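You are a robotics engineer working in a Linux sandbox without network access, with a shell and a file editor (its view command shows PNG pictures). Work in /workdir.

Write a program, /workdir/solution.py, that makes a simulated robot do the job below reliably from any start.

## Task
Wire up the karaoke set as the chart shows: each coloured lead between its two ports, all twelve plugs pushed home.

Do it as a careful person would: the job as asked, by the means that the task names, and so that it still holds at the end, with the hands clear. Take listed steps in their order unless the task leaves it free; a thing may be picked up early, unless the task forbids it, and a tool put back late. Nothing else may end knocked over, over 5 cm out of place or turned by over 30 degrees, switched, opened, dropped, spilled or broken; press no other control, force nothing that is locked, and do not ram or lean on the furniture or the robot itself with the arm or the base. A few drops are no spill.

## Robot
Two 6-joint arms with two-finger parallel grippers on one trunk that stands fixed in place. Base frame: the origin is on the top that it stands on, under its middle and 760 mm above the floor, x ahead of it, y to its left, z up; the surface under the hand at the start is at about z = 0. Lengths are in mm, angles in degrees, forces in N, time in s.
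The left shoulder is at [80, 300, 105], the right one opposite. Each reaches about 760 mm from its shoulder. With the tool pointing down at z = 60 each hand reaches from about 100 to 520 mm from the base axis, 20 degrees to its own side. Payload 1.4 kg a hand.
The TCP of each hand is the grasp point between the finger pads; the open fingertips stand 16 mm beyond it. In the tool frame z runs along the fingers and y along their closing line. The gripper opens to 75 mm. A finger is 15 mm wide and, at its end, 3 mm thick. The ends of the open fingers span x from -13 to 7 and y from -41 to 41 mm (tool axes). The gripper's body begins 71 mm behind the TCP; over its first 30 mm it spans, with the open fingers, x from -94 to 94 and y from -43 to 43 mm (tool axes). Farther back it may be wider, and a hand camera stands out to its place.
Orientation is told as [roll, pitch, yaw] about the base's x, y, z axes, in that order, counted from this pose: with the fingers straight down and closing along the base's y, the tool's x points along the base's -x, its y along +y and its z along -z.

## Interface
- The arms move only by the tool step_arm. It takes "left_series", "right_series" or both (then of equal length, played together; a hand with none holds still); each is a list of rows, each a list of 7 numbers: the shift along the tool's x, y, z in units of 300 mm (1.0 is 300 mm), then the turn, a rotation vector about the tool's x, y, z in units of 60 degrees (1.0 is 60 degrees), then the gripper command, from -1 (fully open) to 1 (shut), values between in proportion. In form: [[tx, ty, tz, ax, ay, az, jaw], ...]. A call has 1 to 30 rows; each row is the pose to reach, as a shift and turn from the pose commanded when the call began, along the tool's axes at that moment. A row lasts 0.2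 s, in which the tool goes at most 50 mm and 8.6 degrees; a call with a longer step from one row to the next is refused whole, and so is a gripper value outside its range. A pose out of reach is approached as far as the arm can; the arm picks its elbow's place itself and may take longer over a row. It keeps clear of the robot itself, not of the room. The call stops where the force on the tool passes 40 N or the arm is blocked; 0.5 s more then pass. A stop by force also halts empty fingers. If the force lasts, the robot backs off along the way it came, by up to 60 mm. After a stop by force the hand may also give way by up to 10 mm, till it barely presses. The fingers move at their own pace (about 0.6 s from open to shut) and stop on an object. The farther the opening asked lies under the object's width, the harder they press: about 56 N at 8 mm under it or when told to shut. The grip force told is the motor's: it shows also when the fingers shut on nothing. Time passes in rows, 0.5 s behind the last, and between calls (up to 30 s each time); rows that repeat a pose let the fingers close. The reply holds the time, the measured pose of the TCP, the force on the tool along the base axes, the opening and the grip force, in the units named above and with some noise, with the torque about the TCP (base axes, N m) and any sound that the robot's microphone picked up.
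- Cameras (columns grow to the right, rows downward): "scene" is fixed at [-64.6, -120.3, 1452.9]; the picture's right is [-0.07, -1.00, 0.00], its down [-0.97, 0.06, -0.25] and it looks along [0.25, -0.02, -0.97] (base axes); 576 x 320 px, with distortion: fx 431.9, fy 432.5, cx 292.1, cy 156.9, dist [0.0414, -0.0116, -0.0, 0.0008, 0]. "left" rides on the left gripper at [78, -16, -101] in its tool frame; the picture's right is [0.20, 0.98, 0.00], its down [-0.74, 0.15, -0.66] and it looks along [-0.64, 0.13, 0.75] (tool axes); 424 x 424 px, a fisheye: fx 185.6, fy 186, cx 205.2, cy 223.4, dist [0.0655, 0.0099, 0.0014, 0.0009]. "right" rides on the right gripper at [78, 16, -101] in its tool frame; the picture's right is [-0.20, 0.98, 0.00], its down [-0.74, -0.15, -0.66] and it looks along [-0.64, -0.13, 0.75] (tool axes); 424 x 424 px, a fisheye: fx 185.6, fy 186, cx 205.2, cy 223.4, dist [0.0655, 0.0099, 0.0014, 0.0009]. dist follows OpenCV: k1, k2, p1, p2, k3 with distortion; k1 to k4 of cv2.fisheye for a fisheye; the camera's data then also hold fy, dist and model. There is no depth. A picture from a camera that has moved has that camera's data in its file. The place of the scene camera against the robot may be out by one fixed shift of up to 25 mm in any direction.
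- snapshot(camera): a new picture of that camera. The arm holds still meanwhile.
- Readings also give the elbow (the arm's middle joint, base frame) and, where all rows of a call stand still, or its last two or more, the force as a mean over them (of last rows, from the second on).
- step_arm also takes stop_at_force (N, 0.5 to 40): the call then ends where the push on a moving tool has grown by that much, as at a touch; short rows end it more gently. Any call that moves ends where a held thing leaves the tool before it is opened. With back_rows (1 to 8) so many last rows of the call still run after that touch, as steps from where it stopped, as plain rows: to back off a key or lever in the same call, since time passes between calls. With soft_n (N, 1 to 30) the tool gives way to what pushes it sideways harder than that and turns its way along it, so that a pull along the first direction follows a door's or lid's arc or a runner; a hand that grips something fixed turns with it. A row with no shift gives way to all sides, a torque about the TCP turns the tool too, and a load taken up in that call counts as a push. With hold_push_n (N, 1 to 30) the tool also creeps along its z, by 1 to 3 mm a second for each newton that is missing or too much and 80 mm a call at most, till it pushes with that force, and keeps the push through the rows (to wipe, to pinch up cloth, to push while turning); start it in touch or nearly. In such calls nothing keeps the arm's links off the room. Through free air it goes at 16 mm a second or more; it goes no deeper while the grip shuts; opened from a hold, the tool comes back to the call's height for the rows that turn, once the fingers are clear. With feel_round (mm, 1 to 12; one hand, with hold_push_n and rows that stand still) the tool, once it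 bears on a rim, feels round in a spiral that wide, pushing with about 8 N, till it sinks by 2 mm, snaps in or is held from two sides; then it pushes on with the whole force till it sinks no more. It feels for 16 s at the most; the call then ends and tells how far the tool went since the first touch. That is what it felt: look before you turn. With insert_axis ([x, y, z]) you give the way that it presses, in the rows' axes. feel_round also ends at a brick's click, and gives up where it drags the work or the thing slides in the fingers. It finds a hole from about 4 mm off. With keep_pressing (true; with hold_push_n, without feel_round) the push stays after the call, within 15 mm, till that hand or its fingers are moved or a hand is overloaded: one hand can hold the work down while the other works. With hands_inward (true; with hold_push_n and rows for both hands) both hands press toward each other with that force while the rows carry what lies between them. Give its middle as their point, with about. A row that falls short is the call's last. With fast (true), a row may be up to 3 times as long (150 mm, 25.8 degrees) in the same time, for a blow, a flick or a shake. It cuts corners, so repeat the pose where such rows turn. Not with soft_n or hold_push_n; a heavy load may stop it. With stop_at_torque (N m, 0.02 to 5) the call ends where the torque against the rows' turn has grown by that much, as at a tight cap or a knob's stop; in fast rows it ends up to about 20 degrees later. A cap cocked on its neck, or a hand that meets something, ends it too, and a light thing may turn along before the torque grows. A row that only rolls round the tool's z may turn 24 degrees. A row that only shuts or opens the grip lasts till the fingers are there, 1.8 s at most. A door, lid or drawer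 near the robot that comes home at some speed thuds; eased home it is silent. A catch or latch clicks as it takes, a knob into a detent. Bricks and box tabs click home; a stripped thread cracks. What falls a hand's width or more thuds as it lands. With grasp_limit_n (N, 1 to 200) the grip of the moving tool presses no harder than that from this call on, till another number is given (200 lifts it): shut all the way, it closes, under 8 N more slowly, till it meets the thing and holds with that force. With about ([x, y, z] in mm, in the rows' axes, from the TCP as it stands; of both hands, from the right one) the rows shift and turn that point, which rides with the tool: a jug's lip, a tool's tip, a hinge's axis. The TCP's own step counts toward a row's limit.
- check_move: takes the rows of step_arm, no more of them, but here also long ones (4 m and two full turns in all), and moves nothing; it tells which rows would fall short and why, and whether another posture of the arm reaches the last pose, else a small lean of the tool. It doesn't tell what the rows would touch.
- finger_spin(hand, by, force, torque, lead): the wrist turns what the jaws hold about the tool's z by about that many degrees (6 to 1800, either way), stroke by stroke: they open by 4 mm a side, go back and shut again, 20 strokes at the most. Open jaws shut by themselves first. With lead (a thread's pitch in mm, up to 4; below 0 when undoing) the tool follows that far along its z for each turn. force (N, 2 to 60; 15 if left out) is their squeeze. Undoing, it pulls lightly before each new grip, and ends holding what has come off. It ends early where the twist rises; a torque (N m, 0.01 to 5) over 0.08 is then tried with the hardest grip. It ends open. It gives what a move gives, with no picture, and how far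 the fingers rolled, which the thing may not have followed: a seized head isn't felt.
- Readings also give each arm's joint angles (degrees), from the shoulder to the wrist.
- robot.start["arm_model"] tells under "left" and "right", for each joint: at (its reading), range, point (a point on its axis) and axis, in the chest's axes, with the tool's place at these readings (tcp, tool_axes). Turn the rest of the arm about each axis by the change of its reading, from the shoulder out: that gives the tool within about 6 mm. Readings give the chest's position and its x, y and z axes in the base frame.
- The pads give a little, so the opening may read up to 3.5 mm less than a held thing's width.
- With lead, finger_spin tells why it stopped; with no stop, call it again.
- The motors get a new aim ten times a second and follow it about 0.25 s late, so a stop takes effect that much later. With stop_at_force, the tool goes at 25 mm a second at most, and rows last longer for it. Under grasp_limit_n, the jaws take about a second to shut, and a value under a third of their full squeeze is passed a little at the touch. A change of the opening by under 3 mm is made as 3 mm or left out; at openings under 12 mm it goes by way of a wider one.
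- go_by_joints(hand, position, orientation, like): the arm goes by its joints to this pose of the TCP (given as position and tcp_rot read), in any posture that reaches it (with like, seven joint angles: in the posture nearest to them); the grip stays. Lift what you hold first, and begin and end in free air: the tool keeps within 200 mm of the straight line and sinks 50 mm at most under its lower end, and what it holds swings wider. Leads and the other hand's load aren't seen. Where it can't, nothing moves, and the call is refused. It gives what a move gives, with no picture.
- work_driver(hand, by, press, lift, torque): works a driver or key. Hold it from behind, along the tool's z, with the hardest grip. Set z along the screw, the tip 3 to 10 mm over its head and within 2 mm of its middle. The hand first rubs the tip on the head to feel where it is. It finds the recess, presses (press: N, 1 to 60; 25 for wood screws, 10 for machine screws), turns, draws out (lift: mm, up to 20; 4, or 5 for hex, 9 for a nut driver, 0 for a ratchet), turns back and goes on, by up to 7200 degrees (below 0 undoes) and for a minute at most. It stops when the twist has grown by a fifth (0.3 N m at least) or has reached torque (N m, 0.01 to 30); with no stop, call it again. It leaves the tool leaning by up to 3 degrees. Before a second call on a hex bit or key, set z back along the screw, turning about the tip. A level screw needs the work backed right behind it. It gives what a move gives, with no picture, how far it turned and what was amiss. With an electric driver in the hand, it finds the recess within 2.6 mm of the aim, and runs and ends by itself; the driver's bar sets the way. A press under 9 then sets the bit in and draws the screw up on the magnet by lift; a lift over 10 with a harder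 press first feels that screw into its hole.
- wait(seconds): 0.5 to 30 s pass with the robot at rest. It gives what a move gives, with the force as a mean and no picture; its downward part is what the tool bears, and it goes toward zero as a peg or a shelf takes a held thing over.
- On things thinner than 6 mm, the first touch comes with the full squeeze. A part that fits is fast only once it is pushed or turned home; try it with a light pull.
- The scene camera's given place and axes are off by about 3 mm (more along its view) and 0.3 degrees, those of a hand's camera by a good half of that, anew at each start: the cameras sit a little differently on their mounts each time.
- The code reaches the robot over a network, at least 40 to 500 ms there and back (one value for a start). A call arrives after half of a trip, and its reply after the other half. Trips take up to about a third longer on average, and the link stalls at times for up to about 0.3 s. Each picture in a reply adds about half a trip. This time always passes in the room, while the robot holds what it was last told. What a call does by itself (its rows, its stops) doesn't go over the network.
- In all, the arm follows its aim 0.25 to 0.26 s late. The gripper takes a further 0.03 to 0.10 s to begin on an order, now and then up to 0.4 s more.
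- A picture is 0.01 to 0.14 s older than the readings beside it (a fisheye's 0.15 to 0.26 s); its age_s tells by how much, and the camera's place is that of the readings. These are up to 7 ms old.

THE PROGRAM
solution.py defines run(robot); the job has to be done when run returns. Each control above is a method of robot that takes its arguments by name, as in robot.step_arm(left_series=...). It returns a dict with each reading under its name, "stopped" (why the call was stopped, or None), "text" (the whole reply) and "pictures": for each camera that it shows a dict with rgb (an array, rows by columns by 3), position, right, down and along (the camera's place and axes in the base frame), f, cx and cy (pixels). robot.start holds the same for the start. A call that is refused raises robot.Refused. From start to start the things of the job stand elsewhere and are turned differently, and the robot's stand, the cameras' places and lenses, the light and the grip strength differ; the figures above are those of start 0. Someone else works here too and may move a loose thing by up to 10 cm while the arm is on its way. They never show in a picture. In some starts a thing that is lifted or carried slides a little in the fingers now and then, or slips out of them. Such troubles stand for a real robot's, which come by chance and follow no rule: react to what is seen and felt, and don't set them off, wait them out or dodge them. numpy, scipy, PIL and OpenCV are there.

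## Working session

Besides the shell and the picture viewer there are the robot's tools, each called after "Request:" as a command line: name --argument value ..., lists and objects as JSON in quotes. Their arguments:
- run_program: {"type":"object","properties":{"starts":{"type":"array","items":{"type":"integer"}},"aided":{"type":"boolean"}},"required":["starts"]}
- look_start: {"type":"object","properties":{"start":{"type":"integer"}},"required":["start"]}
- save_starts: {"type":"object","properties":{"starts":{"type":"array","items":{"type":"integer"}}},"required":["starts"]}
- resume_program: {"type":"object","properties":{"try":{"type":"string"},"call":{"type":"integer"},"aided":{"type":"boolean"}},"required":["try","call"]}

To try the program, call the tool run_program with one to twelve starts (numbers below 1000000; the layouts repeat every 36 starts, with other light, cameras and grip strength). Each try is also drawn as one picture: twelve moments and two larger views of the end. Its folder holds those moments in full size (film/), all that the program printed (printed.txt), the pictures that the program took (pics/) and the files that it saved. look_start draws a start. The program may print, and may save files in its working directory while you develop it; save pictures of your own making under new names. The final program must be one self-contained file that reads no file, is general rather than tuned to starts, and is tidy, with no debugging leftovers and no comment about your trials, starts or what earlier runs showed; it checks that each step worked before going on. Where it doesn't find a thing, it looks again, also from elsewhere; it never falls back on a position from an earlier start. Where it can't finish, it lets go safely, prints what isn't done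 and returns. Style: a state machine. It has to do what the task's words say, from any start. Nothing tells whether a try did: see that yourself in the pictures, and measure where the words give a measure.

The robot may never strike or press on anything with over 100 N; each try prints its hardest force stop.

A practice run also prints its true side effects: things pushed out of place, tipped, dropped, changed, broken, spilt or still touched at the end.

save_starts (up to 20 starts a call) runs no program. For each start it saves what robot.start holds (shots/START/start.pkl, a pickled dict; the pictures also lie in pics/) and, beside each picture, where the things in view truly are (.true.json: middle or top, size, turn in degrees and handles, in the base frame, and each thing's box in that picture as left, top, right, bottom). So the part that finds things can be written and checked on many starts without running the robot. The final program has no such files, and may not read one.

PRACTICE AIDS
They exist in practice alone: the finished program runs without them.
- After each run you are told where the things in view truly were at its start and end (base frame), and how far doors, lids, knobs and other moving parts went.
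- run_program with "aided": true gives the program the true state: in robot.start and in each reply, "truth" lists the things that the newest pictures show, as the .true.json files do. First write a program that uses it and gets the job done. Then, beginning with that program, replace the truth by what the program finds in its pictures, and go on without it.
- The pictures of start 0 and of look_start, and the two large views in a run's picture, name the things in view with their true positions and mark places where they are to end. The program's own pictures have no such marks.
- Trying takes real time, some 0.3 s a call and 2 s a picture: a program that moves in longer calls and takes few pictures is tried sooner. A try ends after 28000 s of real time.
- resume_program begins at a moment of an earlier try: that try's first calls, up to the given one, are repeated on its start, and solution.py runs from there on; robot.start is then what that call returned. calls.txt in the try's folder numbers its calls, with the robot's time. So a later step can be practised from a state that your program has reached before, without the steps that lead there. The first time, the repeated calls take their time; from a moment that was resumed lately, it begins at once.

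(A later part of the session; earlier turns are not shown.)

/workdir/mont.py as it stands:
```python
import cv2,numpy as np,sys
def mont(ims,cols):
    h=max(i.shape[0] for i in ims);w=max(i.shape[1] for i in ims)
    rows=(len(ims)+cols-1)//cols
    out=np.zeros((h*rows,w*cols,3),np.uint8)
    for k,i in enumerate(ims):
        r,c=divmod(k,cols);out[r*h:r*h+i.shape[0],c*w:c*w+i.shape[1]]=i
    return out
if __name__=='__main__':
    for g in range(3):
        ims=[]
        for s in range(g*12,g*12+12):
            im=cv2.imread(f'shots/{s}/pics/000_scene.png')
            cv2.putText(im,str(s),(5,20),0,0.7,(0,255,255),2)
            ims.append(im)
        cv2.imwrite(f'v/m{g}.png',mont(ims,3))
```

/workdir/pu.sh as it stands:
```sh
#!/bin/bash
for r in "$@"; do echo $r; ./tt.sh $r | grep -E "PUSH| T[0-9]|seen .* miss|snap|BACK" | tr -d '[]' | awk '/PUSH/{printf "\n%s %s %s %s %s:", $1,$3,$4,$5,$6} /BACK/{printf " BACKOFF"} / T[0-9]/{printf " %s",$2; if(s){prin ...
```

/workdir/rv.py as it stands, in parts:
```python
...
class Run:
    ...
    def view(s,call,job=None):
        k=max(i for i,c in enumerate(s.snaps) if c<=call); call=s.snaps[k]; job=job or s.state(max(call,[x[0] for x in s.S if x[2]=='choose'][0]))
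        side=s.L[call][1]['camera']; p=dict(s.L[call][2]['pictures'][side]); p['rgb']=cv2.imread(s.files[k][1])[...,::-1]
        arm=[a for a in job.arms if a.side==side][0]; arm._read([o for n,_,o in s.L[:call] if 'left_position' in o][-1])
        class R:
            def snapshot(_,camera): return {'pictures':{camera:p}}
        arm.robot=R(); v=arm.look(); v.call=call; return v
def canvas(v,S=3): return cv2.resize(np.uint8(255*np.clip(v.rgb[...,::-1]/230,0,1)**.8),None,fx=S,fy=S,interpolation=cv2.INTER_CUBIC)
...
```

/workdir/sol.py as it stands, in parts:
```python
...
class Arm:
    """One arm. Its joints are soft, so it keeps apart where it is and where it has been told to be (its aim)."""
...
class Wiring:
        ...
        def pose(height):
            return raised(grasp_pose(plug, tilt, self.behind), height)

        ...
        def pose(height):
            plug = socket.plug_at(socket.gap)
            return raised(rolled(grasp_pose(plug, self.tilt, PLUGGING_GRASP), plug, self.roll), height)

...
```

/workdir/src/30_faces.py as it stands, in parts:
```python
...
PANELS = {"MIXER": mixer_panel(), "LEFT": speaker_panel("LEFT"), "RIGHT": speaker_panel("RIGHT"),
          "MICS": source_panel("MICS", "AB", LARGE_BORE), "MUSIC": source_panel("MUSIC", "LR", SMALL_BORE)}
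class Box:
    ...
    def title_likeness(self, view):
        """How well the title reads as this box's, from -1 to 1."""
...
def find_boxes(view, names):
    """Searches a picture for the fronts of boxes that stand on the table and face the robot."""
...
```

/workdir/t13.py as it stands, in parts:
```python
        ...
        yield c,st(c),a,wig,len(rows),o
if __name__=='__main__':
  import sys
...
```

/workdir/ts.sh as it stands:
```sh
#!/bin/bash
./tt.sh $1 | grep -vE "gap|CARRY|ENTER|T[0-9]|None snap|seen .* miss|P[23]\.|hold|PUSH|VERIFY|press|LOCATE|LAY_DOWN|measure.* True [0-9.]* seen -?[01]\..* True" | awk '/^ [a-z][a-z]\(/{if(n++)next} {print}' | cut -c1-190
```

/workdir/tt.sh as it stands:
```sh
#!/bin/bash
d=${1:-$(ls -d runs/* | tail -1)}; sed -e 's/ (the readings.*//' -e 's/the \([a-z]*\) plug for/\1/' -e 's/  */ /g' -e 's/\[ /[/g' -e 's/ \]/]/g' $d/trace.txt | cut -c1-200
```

Request:
run_program --starts '[89,138,55,61]'

```text
start 89: the program ran to its end; ended at 1614 s after 985 calls; force stops 0; side effects: none; picture: runs/046_start89/film.png
truly, at the start (base frame, mm): blue lead middle [189.0, 418.0, 3.0]; blue plug middle [270.0, 191.0, 8.0], turned -96.0 degrees; blue plug middle [316.0, 628.0, 8.0], turned -95.0 degrees; yellow lead middle [194.0, 405.0, 3.0]; yellow plug middle [297.0, 230.0, 8.0], turned -88.0 degrees; yellow plug middle [256.0, 582.0, 8.0], turned -90.0 degrees; green lead middle [226.0, 401.0, 3.0]; green plug middle [305.0, 269.0, 8.0], turned -88.0 degrees; green plug middle [295.0, 539.0, 8.0], turned -88.0 degrees; purple lead middle [208.0, -86.0, 3.0]; purple plug middle [290.0, 38.0, 6.0], turned -98.0 degrees; purple plug middle [257.0, -233.0, 6.0], turned -102.0 degrees; red lead middle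 [207.0, -86.0, 3.0]; red plug middle [300.0, 79.0, 6.0], turned -97.0 degrees; red plug middle [269.0, -274.0, 6.0], turned -99.0 degrees; orange lead middle [127.0, -119.0, 3.0]
truly, at the end (base frame, mm): blue lead middle [247.0, 414.0, 10.0]; blue plug middle [350.0, 249.0, 30.0], turned -90.0 degrees; blue plug middle [432.0, 533.0, 30.0], turned -90.0 degrees; yellow lead middle [254.0, 324.0, 13.0]; yellow plug middle [351.0, 209.0, 30.0], turned -89.0 degrees; yellow plug middle [414.0, 408.0, 30.0], turned -92.0 degrees; green lead middle [282.0, 269.0, 15.0]; green plug middle [351.0, 169.0, 30.0], turned -89.0 degrees; green plug middle [411.0, 348.0, 30.0], turned -93.0 degrees; purple lead middle [292.0, 28.0, 19.0]; purple plug middle [343.0, 130.0, 30.0], turned -90.0 degrees; purple plug middle [424.0, -45.0, 30.0], turned -90.0 degrees; red lead middle [278.0, -34.0, 12.0]; red plug middle [343.0, 90.0, 30.0], turned -90.0 degrees; red plug middle [424.0, -105.0, 30.0], turned -90.0 degrees; orange lead middle [244.0, -100.0, 10.0]

start 138: the program ran to its end; ended at 1727 s after 1030 calls; force stops 0; side effects: none; picture: runs/046_start138/film.png
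truly, at the start (base frame, mm): blue lead middle [153.0, 86.0, 3.0]; blue plug middle [276.0, -124.0, 8.0], turned -85.0 degrees; blue plug middle [235.0, 314.0, 8.0], turned -85.0 degrees; yellow lead middle [202.0, 103.0, 3.0]; yellow plug middle [290.0, -75.0, 8.0], turned -90.0 degrees; yellow plug middle [290.0, 280.0, 8.0], turned -90.0 degrees; green lead middle [210.0, 109.0, 3.0]; green plug middle [288.0, -24.0, 8.0], turned -88.0 degrees; green plug middle [280.0, 246.0, 8.0], turned -88.0 degrees; purple lead middle [216.0, -405.0, 2.0]; purple plug middle [282.0, -270.0, 6.0], turned -90.0 degrees; purple plug middle [282.0, -540.0, 6.0], turned -90.0 degrees; red lead middle [158.0, -391.0, 3.0]; red plug middle [253.0, -225.0, 6.0], turned -97.0 degrees; red plug middle [232.0, -573.0, 6.0], turned -95.0 degrees; orange lead middle [165.0, -378.0, 3.0]
truly, at the end (base frame, mm): blue lead middle [244.0, 86.0, 12.0]; blue plug middle [352.0, -50.0, 30.0], turned -90.0 degrees; blue plug middle [432.0, 236.0, 30.0], turned -91.0 degrees; yellow lead middle [228.0, 30.0, 13.0]; yellow plug middle [352.0, -90.0, 30.0], turned -90.0 degrees; yellow plug middle [348.0, 106.0, 30.0], turned -92.0 degrees; green lead middle [246.0, -43.0, 18.0]; green plug middle [352.0, -130.0, 30.0], turned -90.0 degrees; green plug middle [346.0, 46.0, 30.0], turned -92.0 degrees; purple lead middle [376.0, -261.0, 30.0]; purple plug middle [344.0, -170.0, 30.0], turned -90.0 degrees; purple plug middle [546.0, -293.0, 30.0], turned -69.0 degrees; red lead middle [357.0, -317.0, 14.0]; red plug middle [345.0, -210.0, 30.0], turned -90.0 degrees; red plug middle [567.0, -349.0, 30.0], turned -69.0 degrees; orange lead middle [266.0, -427.0, 10.0]
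While at 'back_off': the purple plug for MIXER MUSIC L did not find its hole

start 55: the program ran to its end; ended at 283 s after 102 calls; force stops 0; side effects: none; picture: runs/046_start55/film.png
truly, at the start (base frame, mm): blue lead middle [208.0, 409.0, 3.0]; blue plug middle [294.0, 180.0, 8.0], turned -98.0 degrees; blue plug middle [331.0, 619.0, 8.0], turned -94.0 degrees; yellow lead middle [201.0, 405.0, 4.0]; yellow plug middle [288.0, 227.0, 7.0], turned -91.0 degrees; yellow plug middle [288.0, 573.0, 8.0], turned -96.0 degrees; green lead middle [228.0, 423.0, 3.0]; green plug middle [272.0, 276.0, 8.0], turned -102.0 degrees; green plug middle [329.0, 540.0, 8.0], turned -102.0 degrees; purple lead middle [203.0, -115.0, 4.0]; purple plug middle [268.0, 20.0, 6.0], turned -89.0 degrees; purple plug middle [273.0, -250.0, 6.0], turned -91.0 degrees; red lead middle [201.0, -102.0, 4.0]; red plug middle [282.0, 75.0, 6.0], turned -89.0 degrees; red plug middle [282.0, -280.0, 6.0], turned -92.0 degrees; orange lead middle [125.0, -93.0, 3.0]
truly, at the end (base frame, mm): blue lead middle [208.0, 409.0, 3.0]; blue plug middle [294.0, 180.0, 8.0], turned -98.0 degrees; blue plug middle [331.0, 619.0, 8.0], turned -94.0 degrees; yellow lead middle [201.0, 405.0, 4.0]; yellow plug middle [288.0, 227.0, 7.0], turned -91.0 degrees; yellow plug middle [288.0, 573.0, 8.0], turned -96.0 degrees; green lead middle [228.0, 423.0, 3.0]; green plug middle [272.0, 276.0, 8.0], turned -102.0 degrees; green plug middle [329.0, 540.0, 8.0], turned -102.0 degrees; purple lead middle [203.0, -115.0, 4.0]; purple plug middle [268.0, 20.0, 6.0], turned -89.0 degrees; purple plug middle [273.0, -250.0, 6.0], turned -91.0 degrees; red lead middle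 [201.0, -102.0, 4.0]; red plug middle [282.0, 75.0, 6.0], turned -89.0 degrees; red plug middle [282.0, -280.0, 6.0], turned -92.0 degrees; orange lead middle [125.0, -93.0, 3.0]
Not found: MUSIC
Not found: MUSIC
Not found: MUSIC
Not done: no lead is plugged in.

start 61: the program ran to its end; ended at 1349 s after 762 calls; force stops 0; side effects: none; picture: runs/046_start61/film.png
truly, at the start (base frame, mm): blue lead middle [173.0, 411.0, 3.0]; blue plug middle [272.0, 192.0, 8.0], turned -91.0 degrees; blue plug middle [278.0, 631.0, 8.0], turned -91.0 degrees; yellow lead middle [158.0, 402.0, 4.0]; yellow plug middle [275.0, 236.0, 8.0], turned -84.0 degrees; yellow plug middle [203.0, 598.0, 8.0], turned -76.0 degrees; green lead middle [250.0, 465.0, 3.0]; green plug middle [305.0, 321.0, 8.0], turned -98.0 degrees; green plug middle [342.0, 589.0, 8.0], turned -98.0 degrees; purple lead middle [206.0, -95.0, 2.0]; purple plug middle [280.0, 36.0, 6.0], turned -94.0 degrees; purple plug middle [262.0, -234.0, 6.0], turned -94.0 degrees; red lead middle [199.0, -88.0, 2.0]; red plug middle [292.0, 85.0, 6.0], turned -93.0 degrees; red plug middle [271.0, -269.0, 6.0], turned -93.0 degrees; orange lead middle [141.0, -124.0, 3.0]
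truly, at the end (base frame, mm): blue lead middle [250.0, 416.0, 9.0]; blue plug middle [352.0, 250.0, 30.0], turned -90.0 degrees; blue plug middle [436.0, 557.0, 30.0], turned -95.0 degrees; yellow lead middle [266.0, 329.0, 12.0]; yellow plug middle [352.0, 210.0, 30.0], turned -90.0 degrees; yellow plug middle [433.0, 409.0, 30.0], turned -91.0 degrees; green lead middle [294.0, 271.0, 16.0]; green plug middle [352.0, 170.0, 30.0], turned -90.0 degrees; green plug middle [431.0, 349.0, 30.0], turned -92.0 degrees; purple lead middle [293.0, 32.0, 18.0]; purple plug middle [344.0, 130.0, 30.0], turned -91.0 degrees; purple plug middle [424.0, -45.0, 30.0], turned -89.0 degrees; red lead middle [266.0, -29.0, 11.0]; red plug middle [344.0, 90.0, 30.0], turned -90.0 degrees; red plug middle [424.0, -105.0, 30.0], turned -90.0 degrees; orange lead middle [255.0, -100.0, 10.0]
```

```bash
cd /workdir && for s in 89 138 55 61; do echo == $s; ./ts.sh runs/046_start$s; done; ./pu.sh runs/046_start{89,138,61} | cut -c1-230
```

```text
== 89
 0 SURVEY None None
 34 LEFT(443,534,-0.5) MICS(427,382,-3.9) MIXER(361,149,-0.1) MUSIC(440,-76,0.1) RIGHT(447,-238,-6.9) 
 bl(313,630,-5) ye(253,583,-0) gr(292,539,2) gr(300,267,1) ye(291,229,-1) bl(263,192,-6) re(302,79,-8) pu(292,37,-9) pu(257,-234,-13) re(269,-276,-9) or(253,-327,2)
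 34 SEARCH None None
 70 LEFT(443,534,-0.5) MICS(427,382,-3.9) MIXER(361,149,-0.1) MUSIC(440,-76,0.1) RIGHT(447,-238,-6.9) 
 70 SEARCH None left
 73 LEFT(443,534,-0.5) MICS(427,382,-3.9) MIXER(361,149,-0.1) MUSIC(440,-76,0.1) RIGHT(447,-238,-6.9) 
 77 PICK red MIXER MUSIC R left tilt 46 0 15 8.0 [299.6 78.9 5.2 -1.7 -6.8] spot None
 115 PICK purple MIXER MUSIC L left tilt 46 0 15 8.0 [289. 36.7 5.7 -0.5 -9.] spot None
 155 PICK orange MIXER OUT R left tilt 39 0 15 8.0 [188.2 111. 8.7 0.2 7.9] spot None
 202 PICK green MIXER MIC 2 left tilt 20 0 15 0 [297.8 268.1 7.2 -0.3 2.3] spot [325. 328.1]
 252 PICK yellow MIXER MIC 1 left tilt 33 0 15 0 [290.2 228.9 6.7 -1.8 1.] spot [340. 300.9]
 341 PICK blue MIXER OUT L left tilt 20 0 15 0 [261.5 190.6 6.8 -1.3 -8.9] spot [325. 370.6]
 359 PICK yellow MIXER MIC 1 left tilt 46 0 15 8.0 [332.2 301.4 7.1 -1.1 15.6] spot None
 405 PICK green MIXER MIC 2 left tilt 46 0 15 8.0 [319.8 326.9 6.9 -1.3 11.8] spot None
 451 PICK blue MIXER OUT L left tilt 46 0 15 8.0 [283.9 335.4 6.9 -0.8 62.7] spot None
 480 BACK_OFF blue MIXER OUT L left
 498 BACK_OFF blue MIXER OUT L left
 544 PICK purple MUSIC L right tilt 46 0 15 8.0 [265.1 -162.7 5.1 -1.8 -32.3] spot None
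 588 PICK green MICS B left tilt 46 0 15 8.0 [282.5 452.6 7.7 0.4 16.4] spot None
 628 note MICS True [428.8 378.3 31.7 -4.5] [424.5 376.7 29.6 -0.3 -0.5 -3.8]
 646 PICK red MUSIC R right tilt 20 0 15 0 [256.8 -244.7 5.5 -1.1 -13.9] spot [385. -136.7]
 664 PICK red MUSIC R right tilt 46 0 15 8.0 [380.4 -142.6 4.8 -2.3 42.8] spot None
 707 PICK yellow MICS A left tilt 46 0 15 8.0 [248.6 580.9 6.9 -1.5 19.3] spot None
 751 PICK blue LEFT IN left tilt 46 0 15 8.0 [309.7 630.6 7.3 -0.5 -11.4] spot None
 793 note LEFT True [448.3 535.2 32.5 -1.6] [443.8 532.3 30.6 0.4 -0.2 -1.4]
 892 PICK orange RIGHT IN right tilt 0 0 15 0 [253.7 -324.6 5.9 -3.2 9.2] spot [325. -336.6]
 910 PICK orange RIGHT IN right tilt 46 0 15 8.0 [324.9 -337.5 7.5 -0.6 5.3] spot None
 952 note RIGHT True [451.5 -239.1 29.9 -8.4] [445.9 -239.3 28.5 -0.2 0.4 -6.6]
 982 FINISH red MIXER MUSIC R left
 985 LEFT(443,534,-0.6) MICS(425,377,-2.6) MIXER(360,147,0.4) MUSIC(439,-74,0.6) RIGHT(446,-239,-6.6) 
 
 985 real time 4375
== 138
 0 SURVEY None None
 34 LEFT(439,233,-0.3) MICS(354,73,-1.2) MIXER(360,-152,0.2) MUSIC(535,-299,4.2) RIGHT(442,-532,-2.8) 
 bl(226,313,5) ye(281,280,2) gr(270,244,1) gr(281,-26,1) ye(283,-77,-2) bl(268,-127,5) or(274,-182,-13) re(253,-228,-6) pu(283,-270,0) pu(284,-541,0) re(234,-574,-6) or(218,-618,-14)
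 34 MAKE_ROOM purple MUSIC L right
 54 LEFT(439,233,-0.3) MICS(354,73,-1.2) MIXER(360,-152,0.2) MUSIC(551,-311,13.2) RIGHT(442,-532,-2.8) 
 54 MAKE_ROOM purple MUSIC L right
 74 LEFT(439,233,-0.3) MICS(354,73,-1.2) MIXER(360,-152,0.2) MUSIC(569,-322,21.7) RIGHT(442,-532,-2.8) 
 74 MAKE_ROOM purple MUSIC L right
 78 LEFT(439,233,-0.3) MICS(354,73,-1.2) MIXER(360,-152,0.2) MUSIC(569,-319,22.6) RIGHT(442,-532,-2.8) 
 95 PICK red MIXER MUSIC R right tilt 20 0 15 0 [252.4 -226.8 5.7 -0.4 -7.2] spot [295. -214.8]
 113 PICK red MIXER MUSIC R right tilt 46 0 15 8.0 [293. -217.7 5.7 -0.6 -3.6] spot None
 155 PICK yellow MIXER MIC 1 right tilt 46 0 15 8.0 [280.6 -75.7 7.1 -1.4 -0.3] spot None
 199 PICK blue MIXER OUT L right tilt 46 0 15 8.0 [267.5 -126.4 7.1 -0.6 4.9] spot None
 241 PICK green MIXER MIC 2 right tilt 46 0 15 8.0 [279.6 -27.1 7. -0.9 2.7] spot None
 290 PICK purple MIXER MUSIC L right tilt 20 0 15 0 [282.3 -272.4 4.8 -2.4 -0.9] spot [310. -308.4]
 309 PICK orange MIXER OUT R right tilt 46 0 15 8.0 [272.8 -182.1 7.6 0.3 -13.9] spot None
 357 PICK purple MIXER MUSIC L right tilt 46 0 15 8.0 [306.6 -309.3 5. -2.5 -7.7] spot None
 388 BACK_OFF purple MIXER MUSIC L right
 408 BACK_OFF purple MIXER MUSIC L right
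 426 BACK_OFF purple MIXER MUSIC L right
 444 BACK_OFF purple MIXER MUSIC L right
 444 TROUBLE purple MIXER MUSIC L did not find its hole
 444 RECOVER purple MIXER MUSIC L right
 456 PICK purple MIXER MUSIC L right tilt 46 0 15 8.0 [306.3 -308. 4.9 -2.8 -13.3] spot None
 488 BACK_OFF purple MIXER MUSIC L right
 506 BACK_OFF purple MIXER MUSIC L right
 539 PICK purple MUSIC L right tilt 46 15 15 8.0 [283.8 -472.5 5.5 -0.9 -33.8] spot None
 584 PICK red MUSIC R right tilt 39 0 15 8.0 [231. -571.4 5.7 -0.1 -19.8] spot None
 628 PICK green MICS B left tilt 46 0 15 8.0 [271.3 165.5 6.6 -1.8 36.] spot None
 681 PICK yellow MICS A left tilt 20 0 15 0 [268.5 206.5 7.4 -0.7 -12.9] spot [295. 170.5]
 699 PICK yellow MICS A left tilt 46 0 15 8.0 [290.6 172.4 7.1 -1.3 -29.7] spot None
 747 PICK orange RIGHT IN right tilt 46 0 15 8.0 [216.6 -628.8 7.4 -0.3 11.6] spot None
 791 note RIGHT True [447.8 -534.8 28.7 -1.3] [443.6 -533.3 28.5 -0.2 -0. 0.2]
 937 PICK blue LEFT IN left tilt -15 0 15 0 [223.4 307. 7.6 0. 5.4] spot [310. 331.]
 955 PICK blue LEFT IN left tilt 46 0 15 8.0 [311.2 327.5 7. -1.1 4.1] spot None
1027 FINISH orange RIGHT IN right
1030 LEFT(438,235,-1.9) MICS(353,73,-1.3) MIXER(360,-151,0.3) MUSIC(572,-318,21.7) RIGHT(443,-535,-0.4) 
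 
1030 real time 4866
== 55
 0 SURVEY None None
 34 
 
 34 SURVEY None None
 68 
 
 68 SURVEY None None
 102 
 
 102 FINISH None None
 102 
 
 102 real time 412
== 61
 0 SURVEY None None
 34 LEFT(441,533,-0.8) MICS(441,373,-0.3) MIXER(361,149,-0.0) MUSIC(441,-77,0.2) RIGHT(466,-235,-11.0) 
 bl(271,630,-0) ye(196,595,13) gr(335,588,-8) gr(298,320,-9) ye(268,234,6) bl(265,191,-1) or(200,108,10) re(294,84,-3) pu(280,34,-3) pu(262,-237,-4) re(271,-272,-5) or(272,-329,5)
 38 PICK red MIXER MUSIC R left tilt 46 0 15 8.0 [291.8 83.1 5.2 -1.5 -3.3] spot None
 84 PICK purple MIXER MUSIC L left tilt 20 0 15 0 [279.4 33.6 5.1 -1.9 -4.6] spot [295. -2.4]
 103 PICK orange MIXER OUT R left tilt 46 0 15 8.0 [198.5 107.6 7.7 -0.2 9.9] spot None
 147 PICK purple MIXER MUSIC L left tilt 46 0 15 8.0 [294. -1.6 5.1 -1.8 -7.9] spot None
 224 PICK yellow MIXER MIC 1 left tilt 20 0 15 0 [267.2 233.1 6.4 -2.5 5.3] spot [280. 161.1]
 243 PICK blue MIXER OUT L left tilt 46 0 15 8.0 [264.4 190.3 6.9 -0.8 -1.2] spot None
 287 PICK yellow MIXER MIC 1 left tilt 46 0 15 8.0 [269.1 164.7 7.2 -0.8 -6.5] spot None
 331 measure MIC 1 False 0.0 seen -0.6 sharp 0.08 True [361.1 148.8 0.1]
 349 PICK green MIXER MIC 2 left tilt 33 0 15 0 [296.6 320.9 7.2 -0.1 -6.8] spot [340. 296.9]
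 367 PICK green MIXER MIC 2 left tilt 46 0 15 8.0 [335.9 292.3 6.5 -1.3 -2.4] spot None
 416 PICK green MICS B left tilt 46 0 15 8.0 [295.8 440.5 6.9 -0.8 5.6] spot None
 465 PICK purple MUSIC L right tilt 46 0 15 8.0 [263.6 -171.9 5.4 -1.3 -39.7] spot None
 508 PICK red MUSIC R right tilt 42 0 15 8.0 [269.8 -268.3 5.7 -0.4 -16.7] spot None
 548 PICK yellow MICS A left tilt 46 5 15 8.0 [187.4 574. 7.9 -0.4 32.8] spot None
 617 PICK orange RIGHT IN right tilt 10 0 15 0 [272. -327.4 6.5 -1.9 9.2] spot [340. -279.4]
 635 PICK orange RIGHT IN right tilt 46 0 15 8.0 [337.3 -280.5 6.6 -1.8 23.6] spot None
 677 measure IN True 0.0 seen -2.0 sharp 0.17 True [465.2 -235.5 -9.]
 683 PICK blue LEFT IN left tilt 46 0 15 8.0 [269.3 631.2 6.8 -0.9 -6.1] spot None
 729 note LEFT True [447.4 551. 29.2 -5.4] [445.3 555.3 28.4 -0.1 -0.6 -7.3]
 759 measure IN True 0.0 seen -2.2 sharp 0.15 True [464.6 -233.5 -9.]
 759 FINISH orange RIGHT IN right
 762 LEFT(445,555,-7.3) MICS(443,379,-1.5) MIXER(361,147,0.1) MUSIC(439,-76,0.5) RIGHT(465,-234,-9.0) 
 
 762 real time 3831
runs/046_start89

100 red MIXER MUSIC R: T6.0=8.5(364) SNAP T6.0=13 T6.0
138 purple MIXER MUSIC L: T6.0=8.9(365) SNAP T6.0=12 T6.0
178 orange MIXER OUT R: T6.0=18.4(363) T6.0=24.7(363) SNAP T6.0=29.8 T6.0
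382 yellow MIXER MIC 1: T6.0=12.1(365) T6.0=15.7(366) T6.0=17.3(366) T6.0=20.4(366) T6.0=23.9(366) SNAP T6.0=26.8 T6.0
430 green MIXER MIC 2: T6.0=13.4(364) T6.0=17.4(365) T6.0=20.9(365) T6.0=24.9(365) SNAP T6.0=28.9 T6.0
474 blue MIXER OUT L: T6.0=2.4(365) T7.0=2.0(366) T8.0=2.2(366) BACKOFF T0.0=-11.2(363)=-11.6(363)
492 blue MIXER OUT L: T6.0=1.5(365) T7.0=1.7(366) T8.0=1.7(366) BACKOFF T0.0=-11.1(363)=-11.1(363)
510 blue MIXER OUT L: T6.0=10.8(365) T6.0=13.5(365) T6.0=17.3(364) T6.0=19.7(365) T6.0=21.8(365) T6.0=24.0(364) T6.0=26.5(364) T6.0=28.3(364) SNAP T6.0=30.7 T6.0
567 purple MUSIC L right: T6.0=10.8(442) T6.0=11.7(443) T7.0=13.0(443) SNAP T7.0=15.6 T6.0
611 green MICS B left: T6.0=13.4(429) T6.0=17.8(429) T6.0=21.1(429) T6.0=24.9(429) SNAP T6.0=28.7 T6.0
688 red MUSIC R right: T6.0=6.7(444) T6.0=9.3(444) SNAP T6.0=11.3 T6.0
730 yellow MICS A left: T6.0=14.5(428) T6.0=18.5(428) T6.0=22.4(428) T6.0=26.3(428) SNAP T6.0=29.4 T6.0
774 blue LEFT IN left: T6.0=15.5(448) T6.0=19.2(449) T6.0=22.0(449) T6.0=25.1(448) T6.0=27.8(448) SNAP T6.0=30.1 T6.0
933 orange RIGHT IN right: T6.0=14.4(451) T6.0=18.2(451) T6.0=19.3(451) T7.0=22.6(451) T7.0=25.9(452) SNAP T7.0=29.5 T6.0
runs/046_start138

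138 red MIXER MUSIC R: T6.0=8.2(363) T6.0=10.7(363) SNAP T6.0=13.2 T6.0
178 yellow MIXER MIC 1: T6.0=15.7(361) T6.0=20.6(361) T6.0=24.0(361) T6.0=27.6(361) SNAP T6.0=30.7 T6.0
222 blue MIXER OUT L: T6.0=18.0(361) T6.0=21.5(361) T6.0=25.7(362) SNAP T6.0=29.6 T6.0
264 green MIXER MIC 2: T6.0=11.9(361) T6.0=18.4(362) T6.0=24.0(362) SNAP T6.0=29.6 T6.0
334 orange MIXER OUT R: T6.0=9.5(362) T6.0=15.2(362) T6.0=19.2(363) T6.0=22.6(363) T6.0=26.1(363) SNAP T6.0=29.6 T6.0
382 purple MIXER MUSIC L: T6.0=-0.0(362) T7.0=0.1(362) T8.0=-0.1(363) BACKOFF T0.0=-9.3(361)=-7.6(361)
402 purple MIXER MUSIC L: T6.0=1.8(362) T7.0=1.7(363) T8.0=1.5(363) BACKOFF T0.0=-12.5(361)=-12.4(361)
420 purple MIXER MUSIC L: T6.0=1.9(362) T7.0=1.9(363) T8.0=1.8(363) BACKOFF T0.0=-12.3(361)=-12.5(361)
438 purple MIXER MUSIC L: T6.0=1.8(362) T7.0=1.8(363) T8.0=1.6(363) BACKOFF T0.0=-11.5(361)
482 purple MIXER MUSIC L: T6.0=1.2(362) T7.0=0.9(363) T8.0=1.0(363) BACKOFF T0.0=-10.9(361)=-10.3(361)
500 purple MIXER MUSIC L: T6.0=1.3(363) T7.0=1.2(363) T8.0=1.4(363) BACKOFF T0.0=-11.9(361)=-11.8(361)
518 purple MIXER MUSIC L: T6.0=8.5(363) T6.0=10.0(363) T6.0=10.7(363) T7.0=13.0(363) SNAP T7.0=14.2 T6.0
563 purple MUSIC L right: T6.0=8.1(573) T6.0=9.4(573) T6.0=10.2(573) T7.0=12.1(574) SNAP T7.0=15.1 T6.0
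608 red MUSIC R right: T6.0=8.8(575) SNAP T6.0=11.5 T6.0
651 green MICS B left: T6.0=17.6(353) T6.0=22.1(354) T6.0=25.1(354) T6.0=28.5(355) SNAP T6.0=31.2 T6.0
722 yellow MICS A left: T6.0=11.4(355) T6.0=17.4(356) T6.0=20.2(357) T6.0=23.9(356) T6.0=26.6(357) SNAP T6.0=29.7 T6.0
772 orange RIGHT IN right: T6.0=16.2(447) T6.0=19.7(448) T6.0=21.9(448) T6.0=24.8(448) T6.0=27.4(448) SNAP T6.0=29.8 T6.0
978 blue LEFT IN left: T6.0=9.9(440) T6.0=15.7(440) T6.0=18.7(440) T6.0=22.0(440) T6.0=25.4(440) SNAP T6.0=28.4 T6.0
runs/046_start61

61 red MIXER MUSIC R: T6.0=8.4(363) T6.0=11.6(363) SNAP T6.0=13.5 T6.0
126 orange MIXER OUT R: T6.0=16.9(362) T6.0=21.4(363) T6.0=24.4(363) T6.0=27.5(363) SNAP T6.0=31.1 T6.0
172 purple MIXER MUSIC L: T6.0=10.5(363) T6.0=11.7(364) T6.0=13.0(364) SNAP T6.0=14.5 T6.0
266 blue MIXER OUT L: T6.0=9.5(362) T6.0=16.1(362) T6.0=21.6(362) T6.0=26.5(362) SNAP T6.0=30.4 T6.0
310 yellow MIXER MIC 1: T6.0=9.8(362) T6.0=14.7(362) T6.0=18.3(363) T6.0=20.9(363) T6.0=23.9(363) T6.0=26.9(363) SNAP T6.0=29.6 T6.0
390 green MIXER MIC 2: T6.0=11.6(362) T6.0=17.4(362) T6.0=20.1(362) T6.0=24.0(362) T6.0=28.0(362) SNAP T6.0=31 T6.0
439 green MICS B left: T6.0=14.1(445) T6.0=19.0(445) T6.0=23.6(445) T6.0=27.3(445) SNAP T6.0=29 T6.0
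488 purple MUSIC L right: T6.0=10.8(442) T6.0=12.1(442) T6.0=13.5(442) SNAP T6.0=15.3 T6.0
531 red MUSIC R right: T6.0=8.6(444) SNAP T6.0=11 T6.0
571 yellow MICS A left: T6.0=15.4(446) T6.0=19.2(445) T6.0=21.8(446) T6.0=25.3(446) SNAP T6.0=28.6 T6.0
658 orange RIGHT IN right: T6.0=15.6(468) T6.0=18.5(468) T6.0=20.9(468) T6.0=24.1(468) T6.0=27.3(468) SNAP T6.0=29.3 T6.0
706 blue LEFT IN left: T6.0=17.1(444) T5.0=19.7(445) T5.0=21.0(446) T5.0=22.9(446) T5.0=25.1(447) T5.0=27.1(447) T5.0=29.1(447) SNAP T5.0=30.9 T5.0
```

View /workdir/runs/046_start55/film.png

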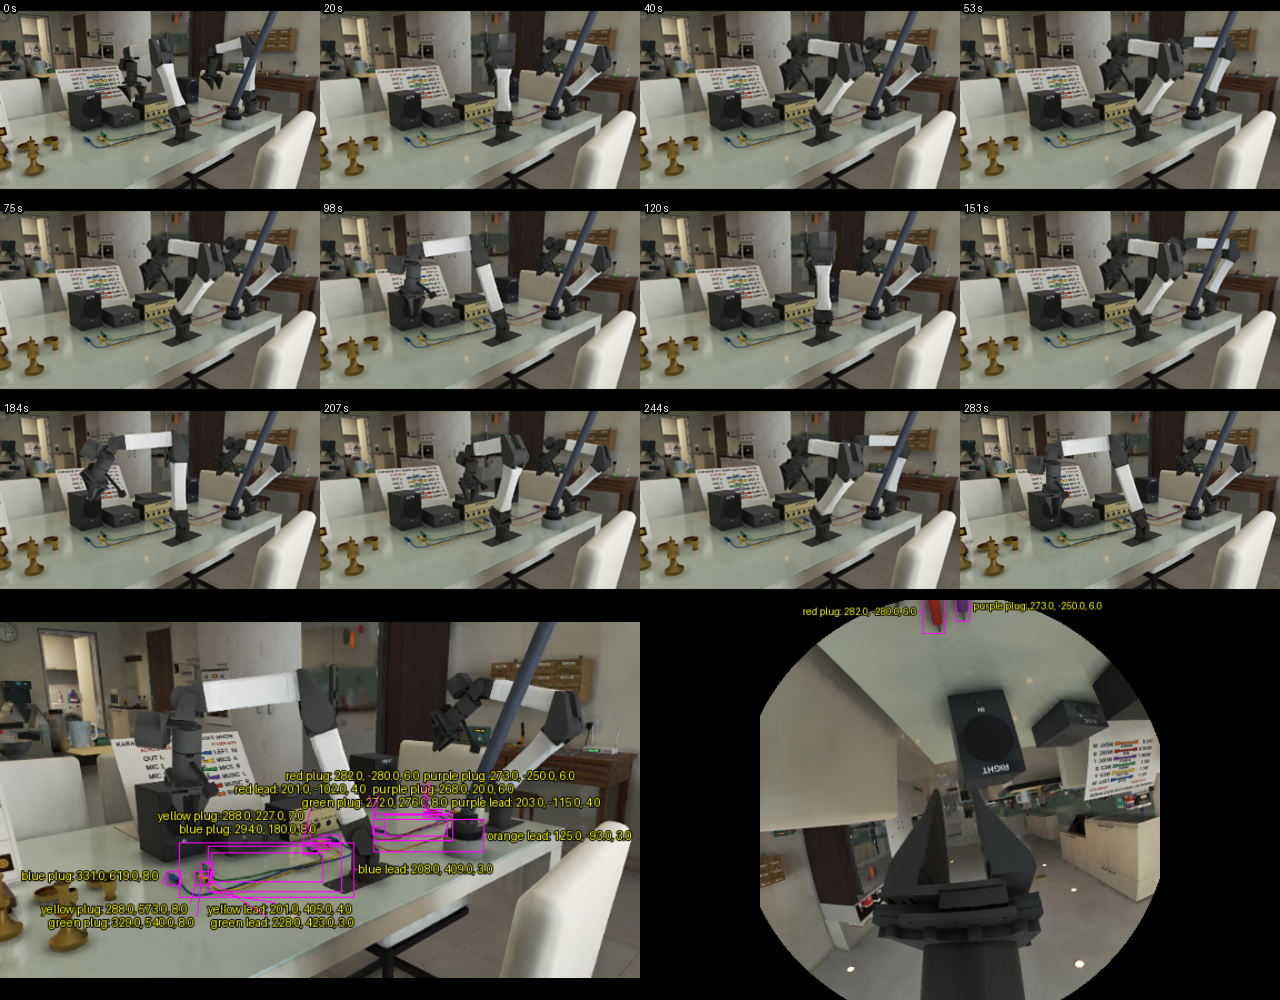

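```bash
cd /workdir && cat > t50.py <<'EOF'
from rv import *
import sys
class Rob:
    def __init__(s,start): s.start=start
def survey_views(name):
    R=Run(name); rob=Rob(R.L[0][2]); arms=[Arm(rob,'left'),Arm(rob,'right')]
    j=object.__new__(Wiring); j.arms=arms
    end=([x[0] for x in R.S if x[2]=='choose']+[10**6])[0]
    return [R.view(c,j) for c in R.snaps if c<=end]
if __name__=='__main__':
    vs=survey_views(sys.argv[1]); ims=[]
    for v in vs:
        bs=find_boxes(v,list(PANELS))
        print(v.call,v.arm.side,v.tool_position,[(b.name,*b.pose[[0,1,5]].round(),round(b.title_likeness(v),2),round(b.share,2)) for b in bs])
        if -140<v.tool_position[1]<40:
            im=canvas(v,1.5)[::-1,::-1].copy(); cv2.putText(im,str(v.call),(4,16),0,.55,(0,255,255),1); ims.append(im)
    cv2.imwrite('v/a.png',mont(ims[:6],3))
EOF
python t50.py 046_start55 | sed 's/np.float64//g'
```

```text
6 left [289.4 300.4 199.2] [('MIXER', (360.0), (137.0), (-1.0), (0.92), (0.95)), ('LEFT', (444.0), (520.0), (-2.0), (0.83), (0.78)), ('MICS', (367.0), (369.0), (-6.0), (0.95), (0.86))]
8 left [279.3 300.7 139.4] [('MIXER', (364.0), (142.0), (1.0), (0.92), (0.95)), ('LEFT', (434.0), (526.0), (-0.0), (0.89), (0.89)), ('MICS', (364.0), (374.0), (-4.0), (0.94), (0.83))]
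10 left [288.4 131.9 198. ] [('MIXER', (351.0), (138.0), (0.0), (0.9), (0.96)), ('MICS', (351.0), (364.0), (-5.0), (0.89), 0.0)]
12 left [279.5 130.  140.4] [('MIXER', (353.0), (144.0), (2.0), 0.0, (0.95)), ('MICS', (346.0), (367.0), (-4.0), (0.91), 0.0)]
14 left [289.8 -18.2 200.4] [('MIXER', (346.0), (141.0), (1.0), (0.89), (0.33)), ('RIGHT', (446.0), (-246.0), (-4.0), (0.93), (0.71))]
17 right [ 289.3 -300.4  199.6] [('RIGHT', (437.0), (-249.0), (-7.0), (0.91), (0.82))]
19 right [ 279.4 -300.4  139.5] []
21 right [ 289.6 -131.4  198.5] [('RIGHT', (456.0), (-269.0), (-7.0), (0.92), (0.76))]
23 right [ 279.4 -130.6  139.4] []
25 right [290.2  19.8 200.8] [('RIGHT', (467.0), (-272.0), (-7.0), (0.91), (0.75))]
28 left [290.3 449.6 199.9] [('LEFT', (447.0), (528.0), (-1.0), (0.93), (0.71)), ('MICS', (374.0), (377.0), (-4.0), (0.97), (0.86))]
30 left [280.3 450.7 140.3] [('MICS', (374.0), (380.0), (-3.0), (0.96), (0.86))]
32 left [289.5 599.8 201. ] [('LEFT', (451.0), (538.0), (1.0), (0.91), (0.81)), ('MICS', (378.0), (383.0), (-4.0), (0.95), (0.86))]
34 left [279.2 600.3 140.9] [('MICS', (379.0), (385.0), (-3.0), (0.95), (0.86))]
40 left [290.4 300.6 198.8] [('MIXER', (361.0), (137.0), (-0.0), (0.93), (0.93)), ('LEFT', (440.0), (516.0), (-3.0), (0.79), (0.8)), ('MICS', (365.0), (368.0), (-6.0), (0.93), (0.86))]
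42 left [279.4 299.4 139.8] [('MIXER', (365.0), (144.0), (1.0), (0.94), (0.95))]
44 left [289.  130.9 198.8] [('MIXER', (351.0), (140.0), (1.0), (0.9), (0.96))]
46 left [279.6 129.2 141.9] [('MIXER', (353.0), (145.0), (2.0), 0.0, (0.95))]
48 left [289.  -19.4 199.6] [('MIXER', (344.0), (145.0), (1.0), (0.88), (0.93)), ('RIGHT', (447.0), (-243.0), (-8.0), (0.88), (0.88))]
51 right [ 290.3 -300.7  199.5] []
53 right [ 279.6 -299.5  140. ] []
55 right [ 287.9 -130.6  198.2] [('RIGHT', (455.0), (-268.0), (-7.0), (0.94), (0.88))]
57 right [ 278.8 -131.3  140.4] []
59 right [289.4  17.5 198.4] [('RIGHT', (462.0), (-269.0), (-5.0), (0.9), (0.88))]
62 left [288.6 448.9 198.2] [('MICS', (375.0), (377.0), (-5.0), (0.97), (0.86))]
64 left [279.6 450.3 139.9] [('MICS', (375.0), (380.0), (-3.0), (0.97), (0.86))]
66 left [289.4 597.3 199.4] [('LEFT', (451.0), (536.0), (-0.0), (0.93), (0.76))]
68 left [279.9 599.9 142. ] [('MICS', (379.0), (385.0), (-3.0), (0.96), (0.86))]
74 left [289.6 299.9 199.4] [('MIXER', (360.0), (138.0), (-0.0), (0.91), (0.95)), ('LEFT', (442.0), (520.0), (-1.0), (0.93), (0.83)), ('MICS', (367.0), (369.0), (-5.0), (0.96), (0.86))]
76 left [279.2 301.5 139.5] [('MIXER', (363.0), (142.0), (1.0), (0.91), (0.95)), ('LEFT', (435.0), (527.0), (-0.0), (0.9), (0.85)), ('MICS', (363.0), (373.0), (-4.0), (0.95), (0.86))]
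78 left [288.4 131.6 198.4] [('MIXER', (351.0), (137.0), (-0.0), (0.9), (0.96)), ('MICS', (353.0), (364.0), (-5.0), (0.94), (0.75))]
80 left [279.  130.4 139.9] [('MIXER', (352.0), (143.0), (2.0), (0.78), (0.95)), ('RIGHT', (456.0), (-241.0), (-6.0), (0.96), 0.0)]
82 left [288.9 -16.9 198.6] [('MIXER', (348.0), (139.0), (0.0), (0.92), (0.95)), ('RIGHT', (443.0), (-248.0), (-5.0), (0.89), (0.91))]
85 right [ 291.  -299.9  198.9] [('RIGHT', (438.0), (-253.0), (-8.0), (0.94), (0.88))]
87 right [ 280.1 -300.2  140.6] [('RIGHT', (440.0), (-246.0), (-8.0), (0.9), (0.85))]
89 right [ 290.1 -129.8  200. ] []
91 right [ 279.8 -129.8  142.5] []
93 right [289.8  19.5 199.9] [('MIXER', (370.0), (115.0), (1.0), (0.91), (0.95))]
96 left [289.5 448.8 198.3] [('LEFT', (448.0), (531.0), (-1.0), (0.95), (0.71)), ('MICS', (374.0), (378.0), (-4.0), (0.96), (0.86))]
98 left [280.9 450.9 143.2] [('MICS', (373.0), (380.0), (-3.0), (0.92), (0.75))]
100 left [289.8 598.4 200.8] [('MICS', (379.0), (386.0), (-3.0), (0.94), (0.8))]
102 left [280.3 600.5 144.5] [('MICS', (378.0), (386.0), (-3.0), (0.94), (0.8))]
```

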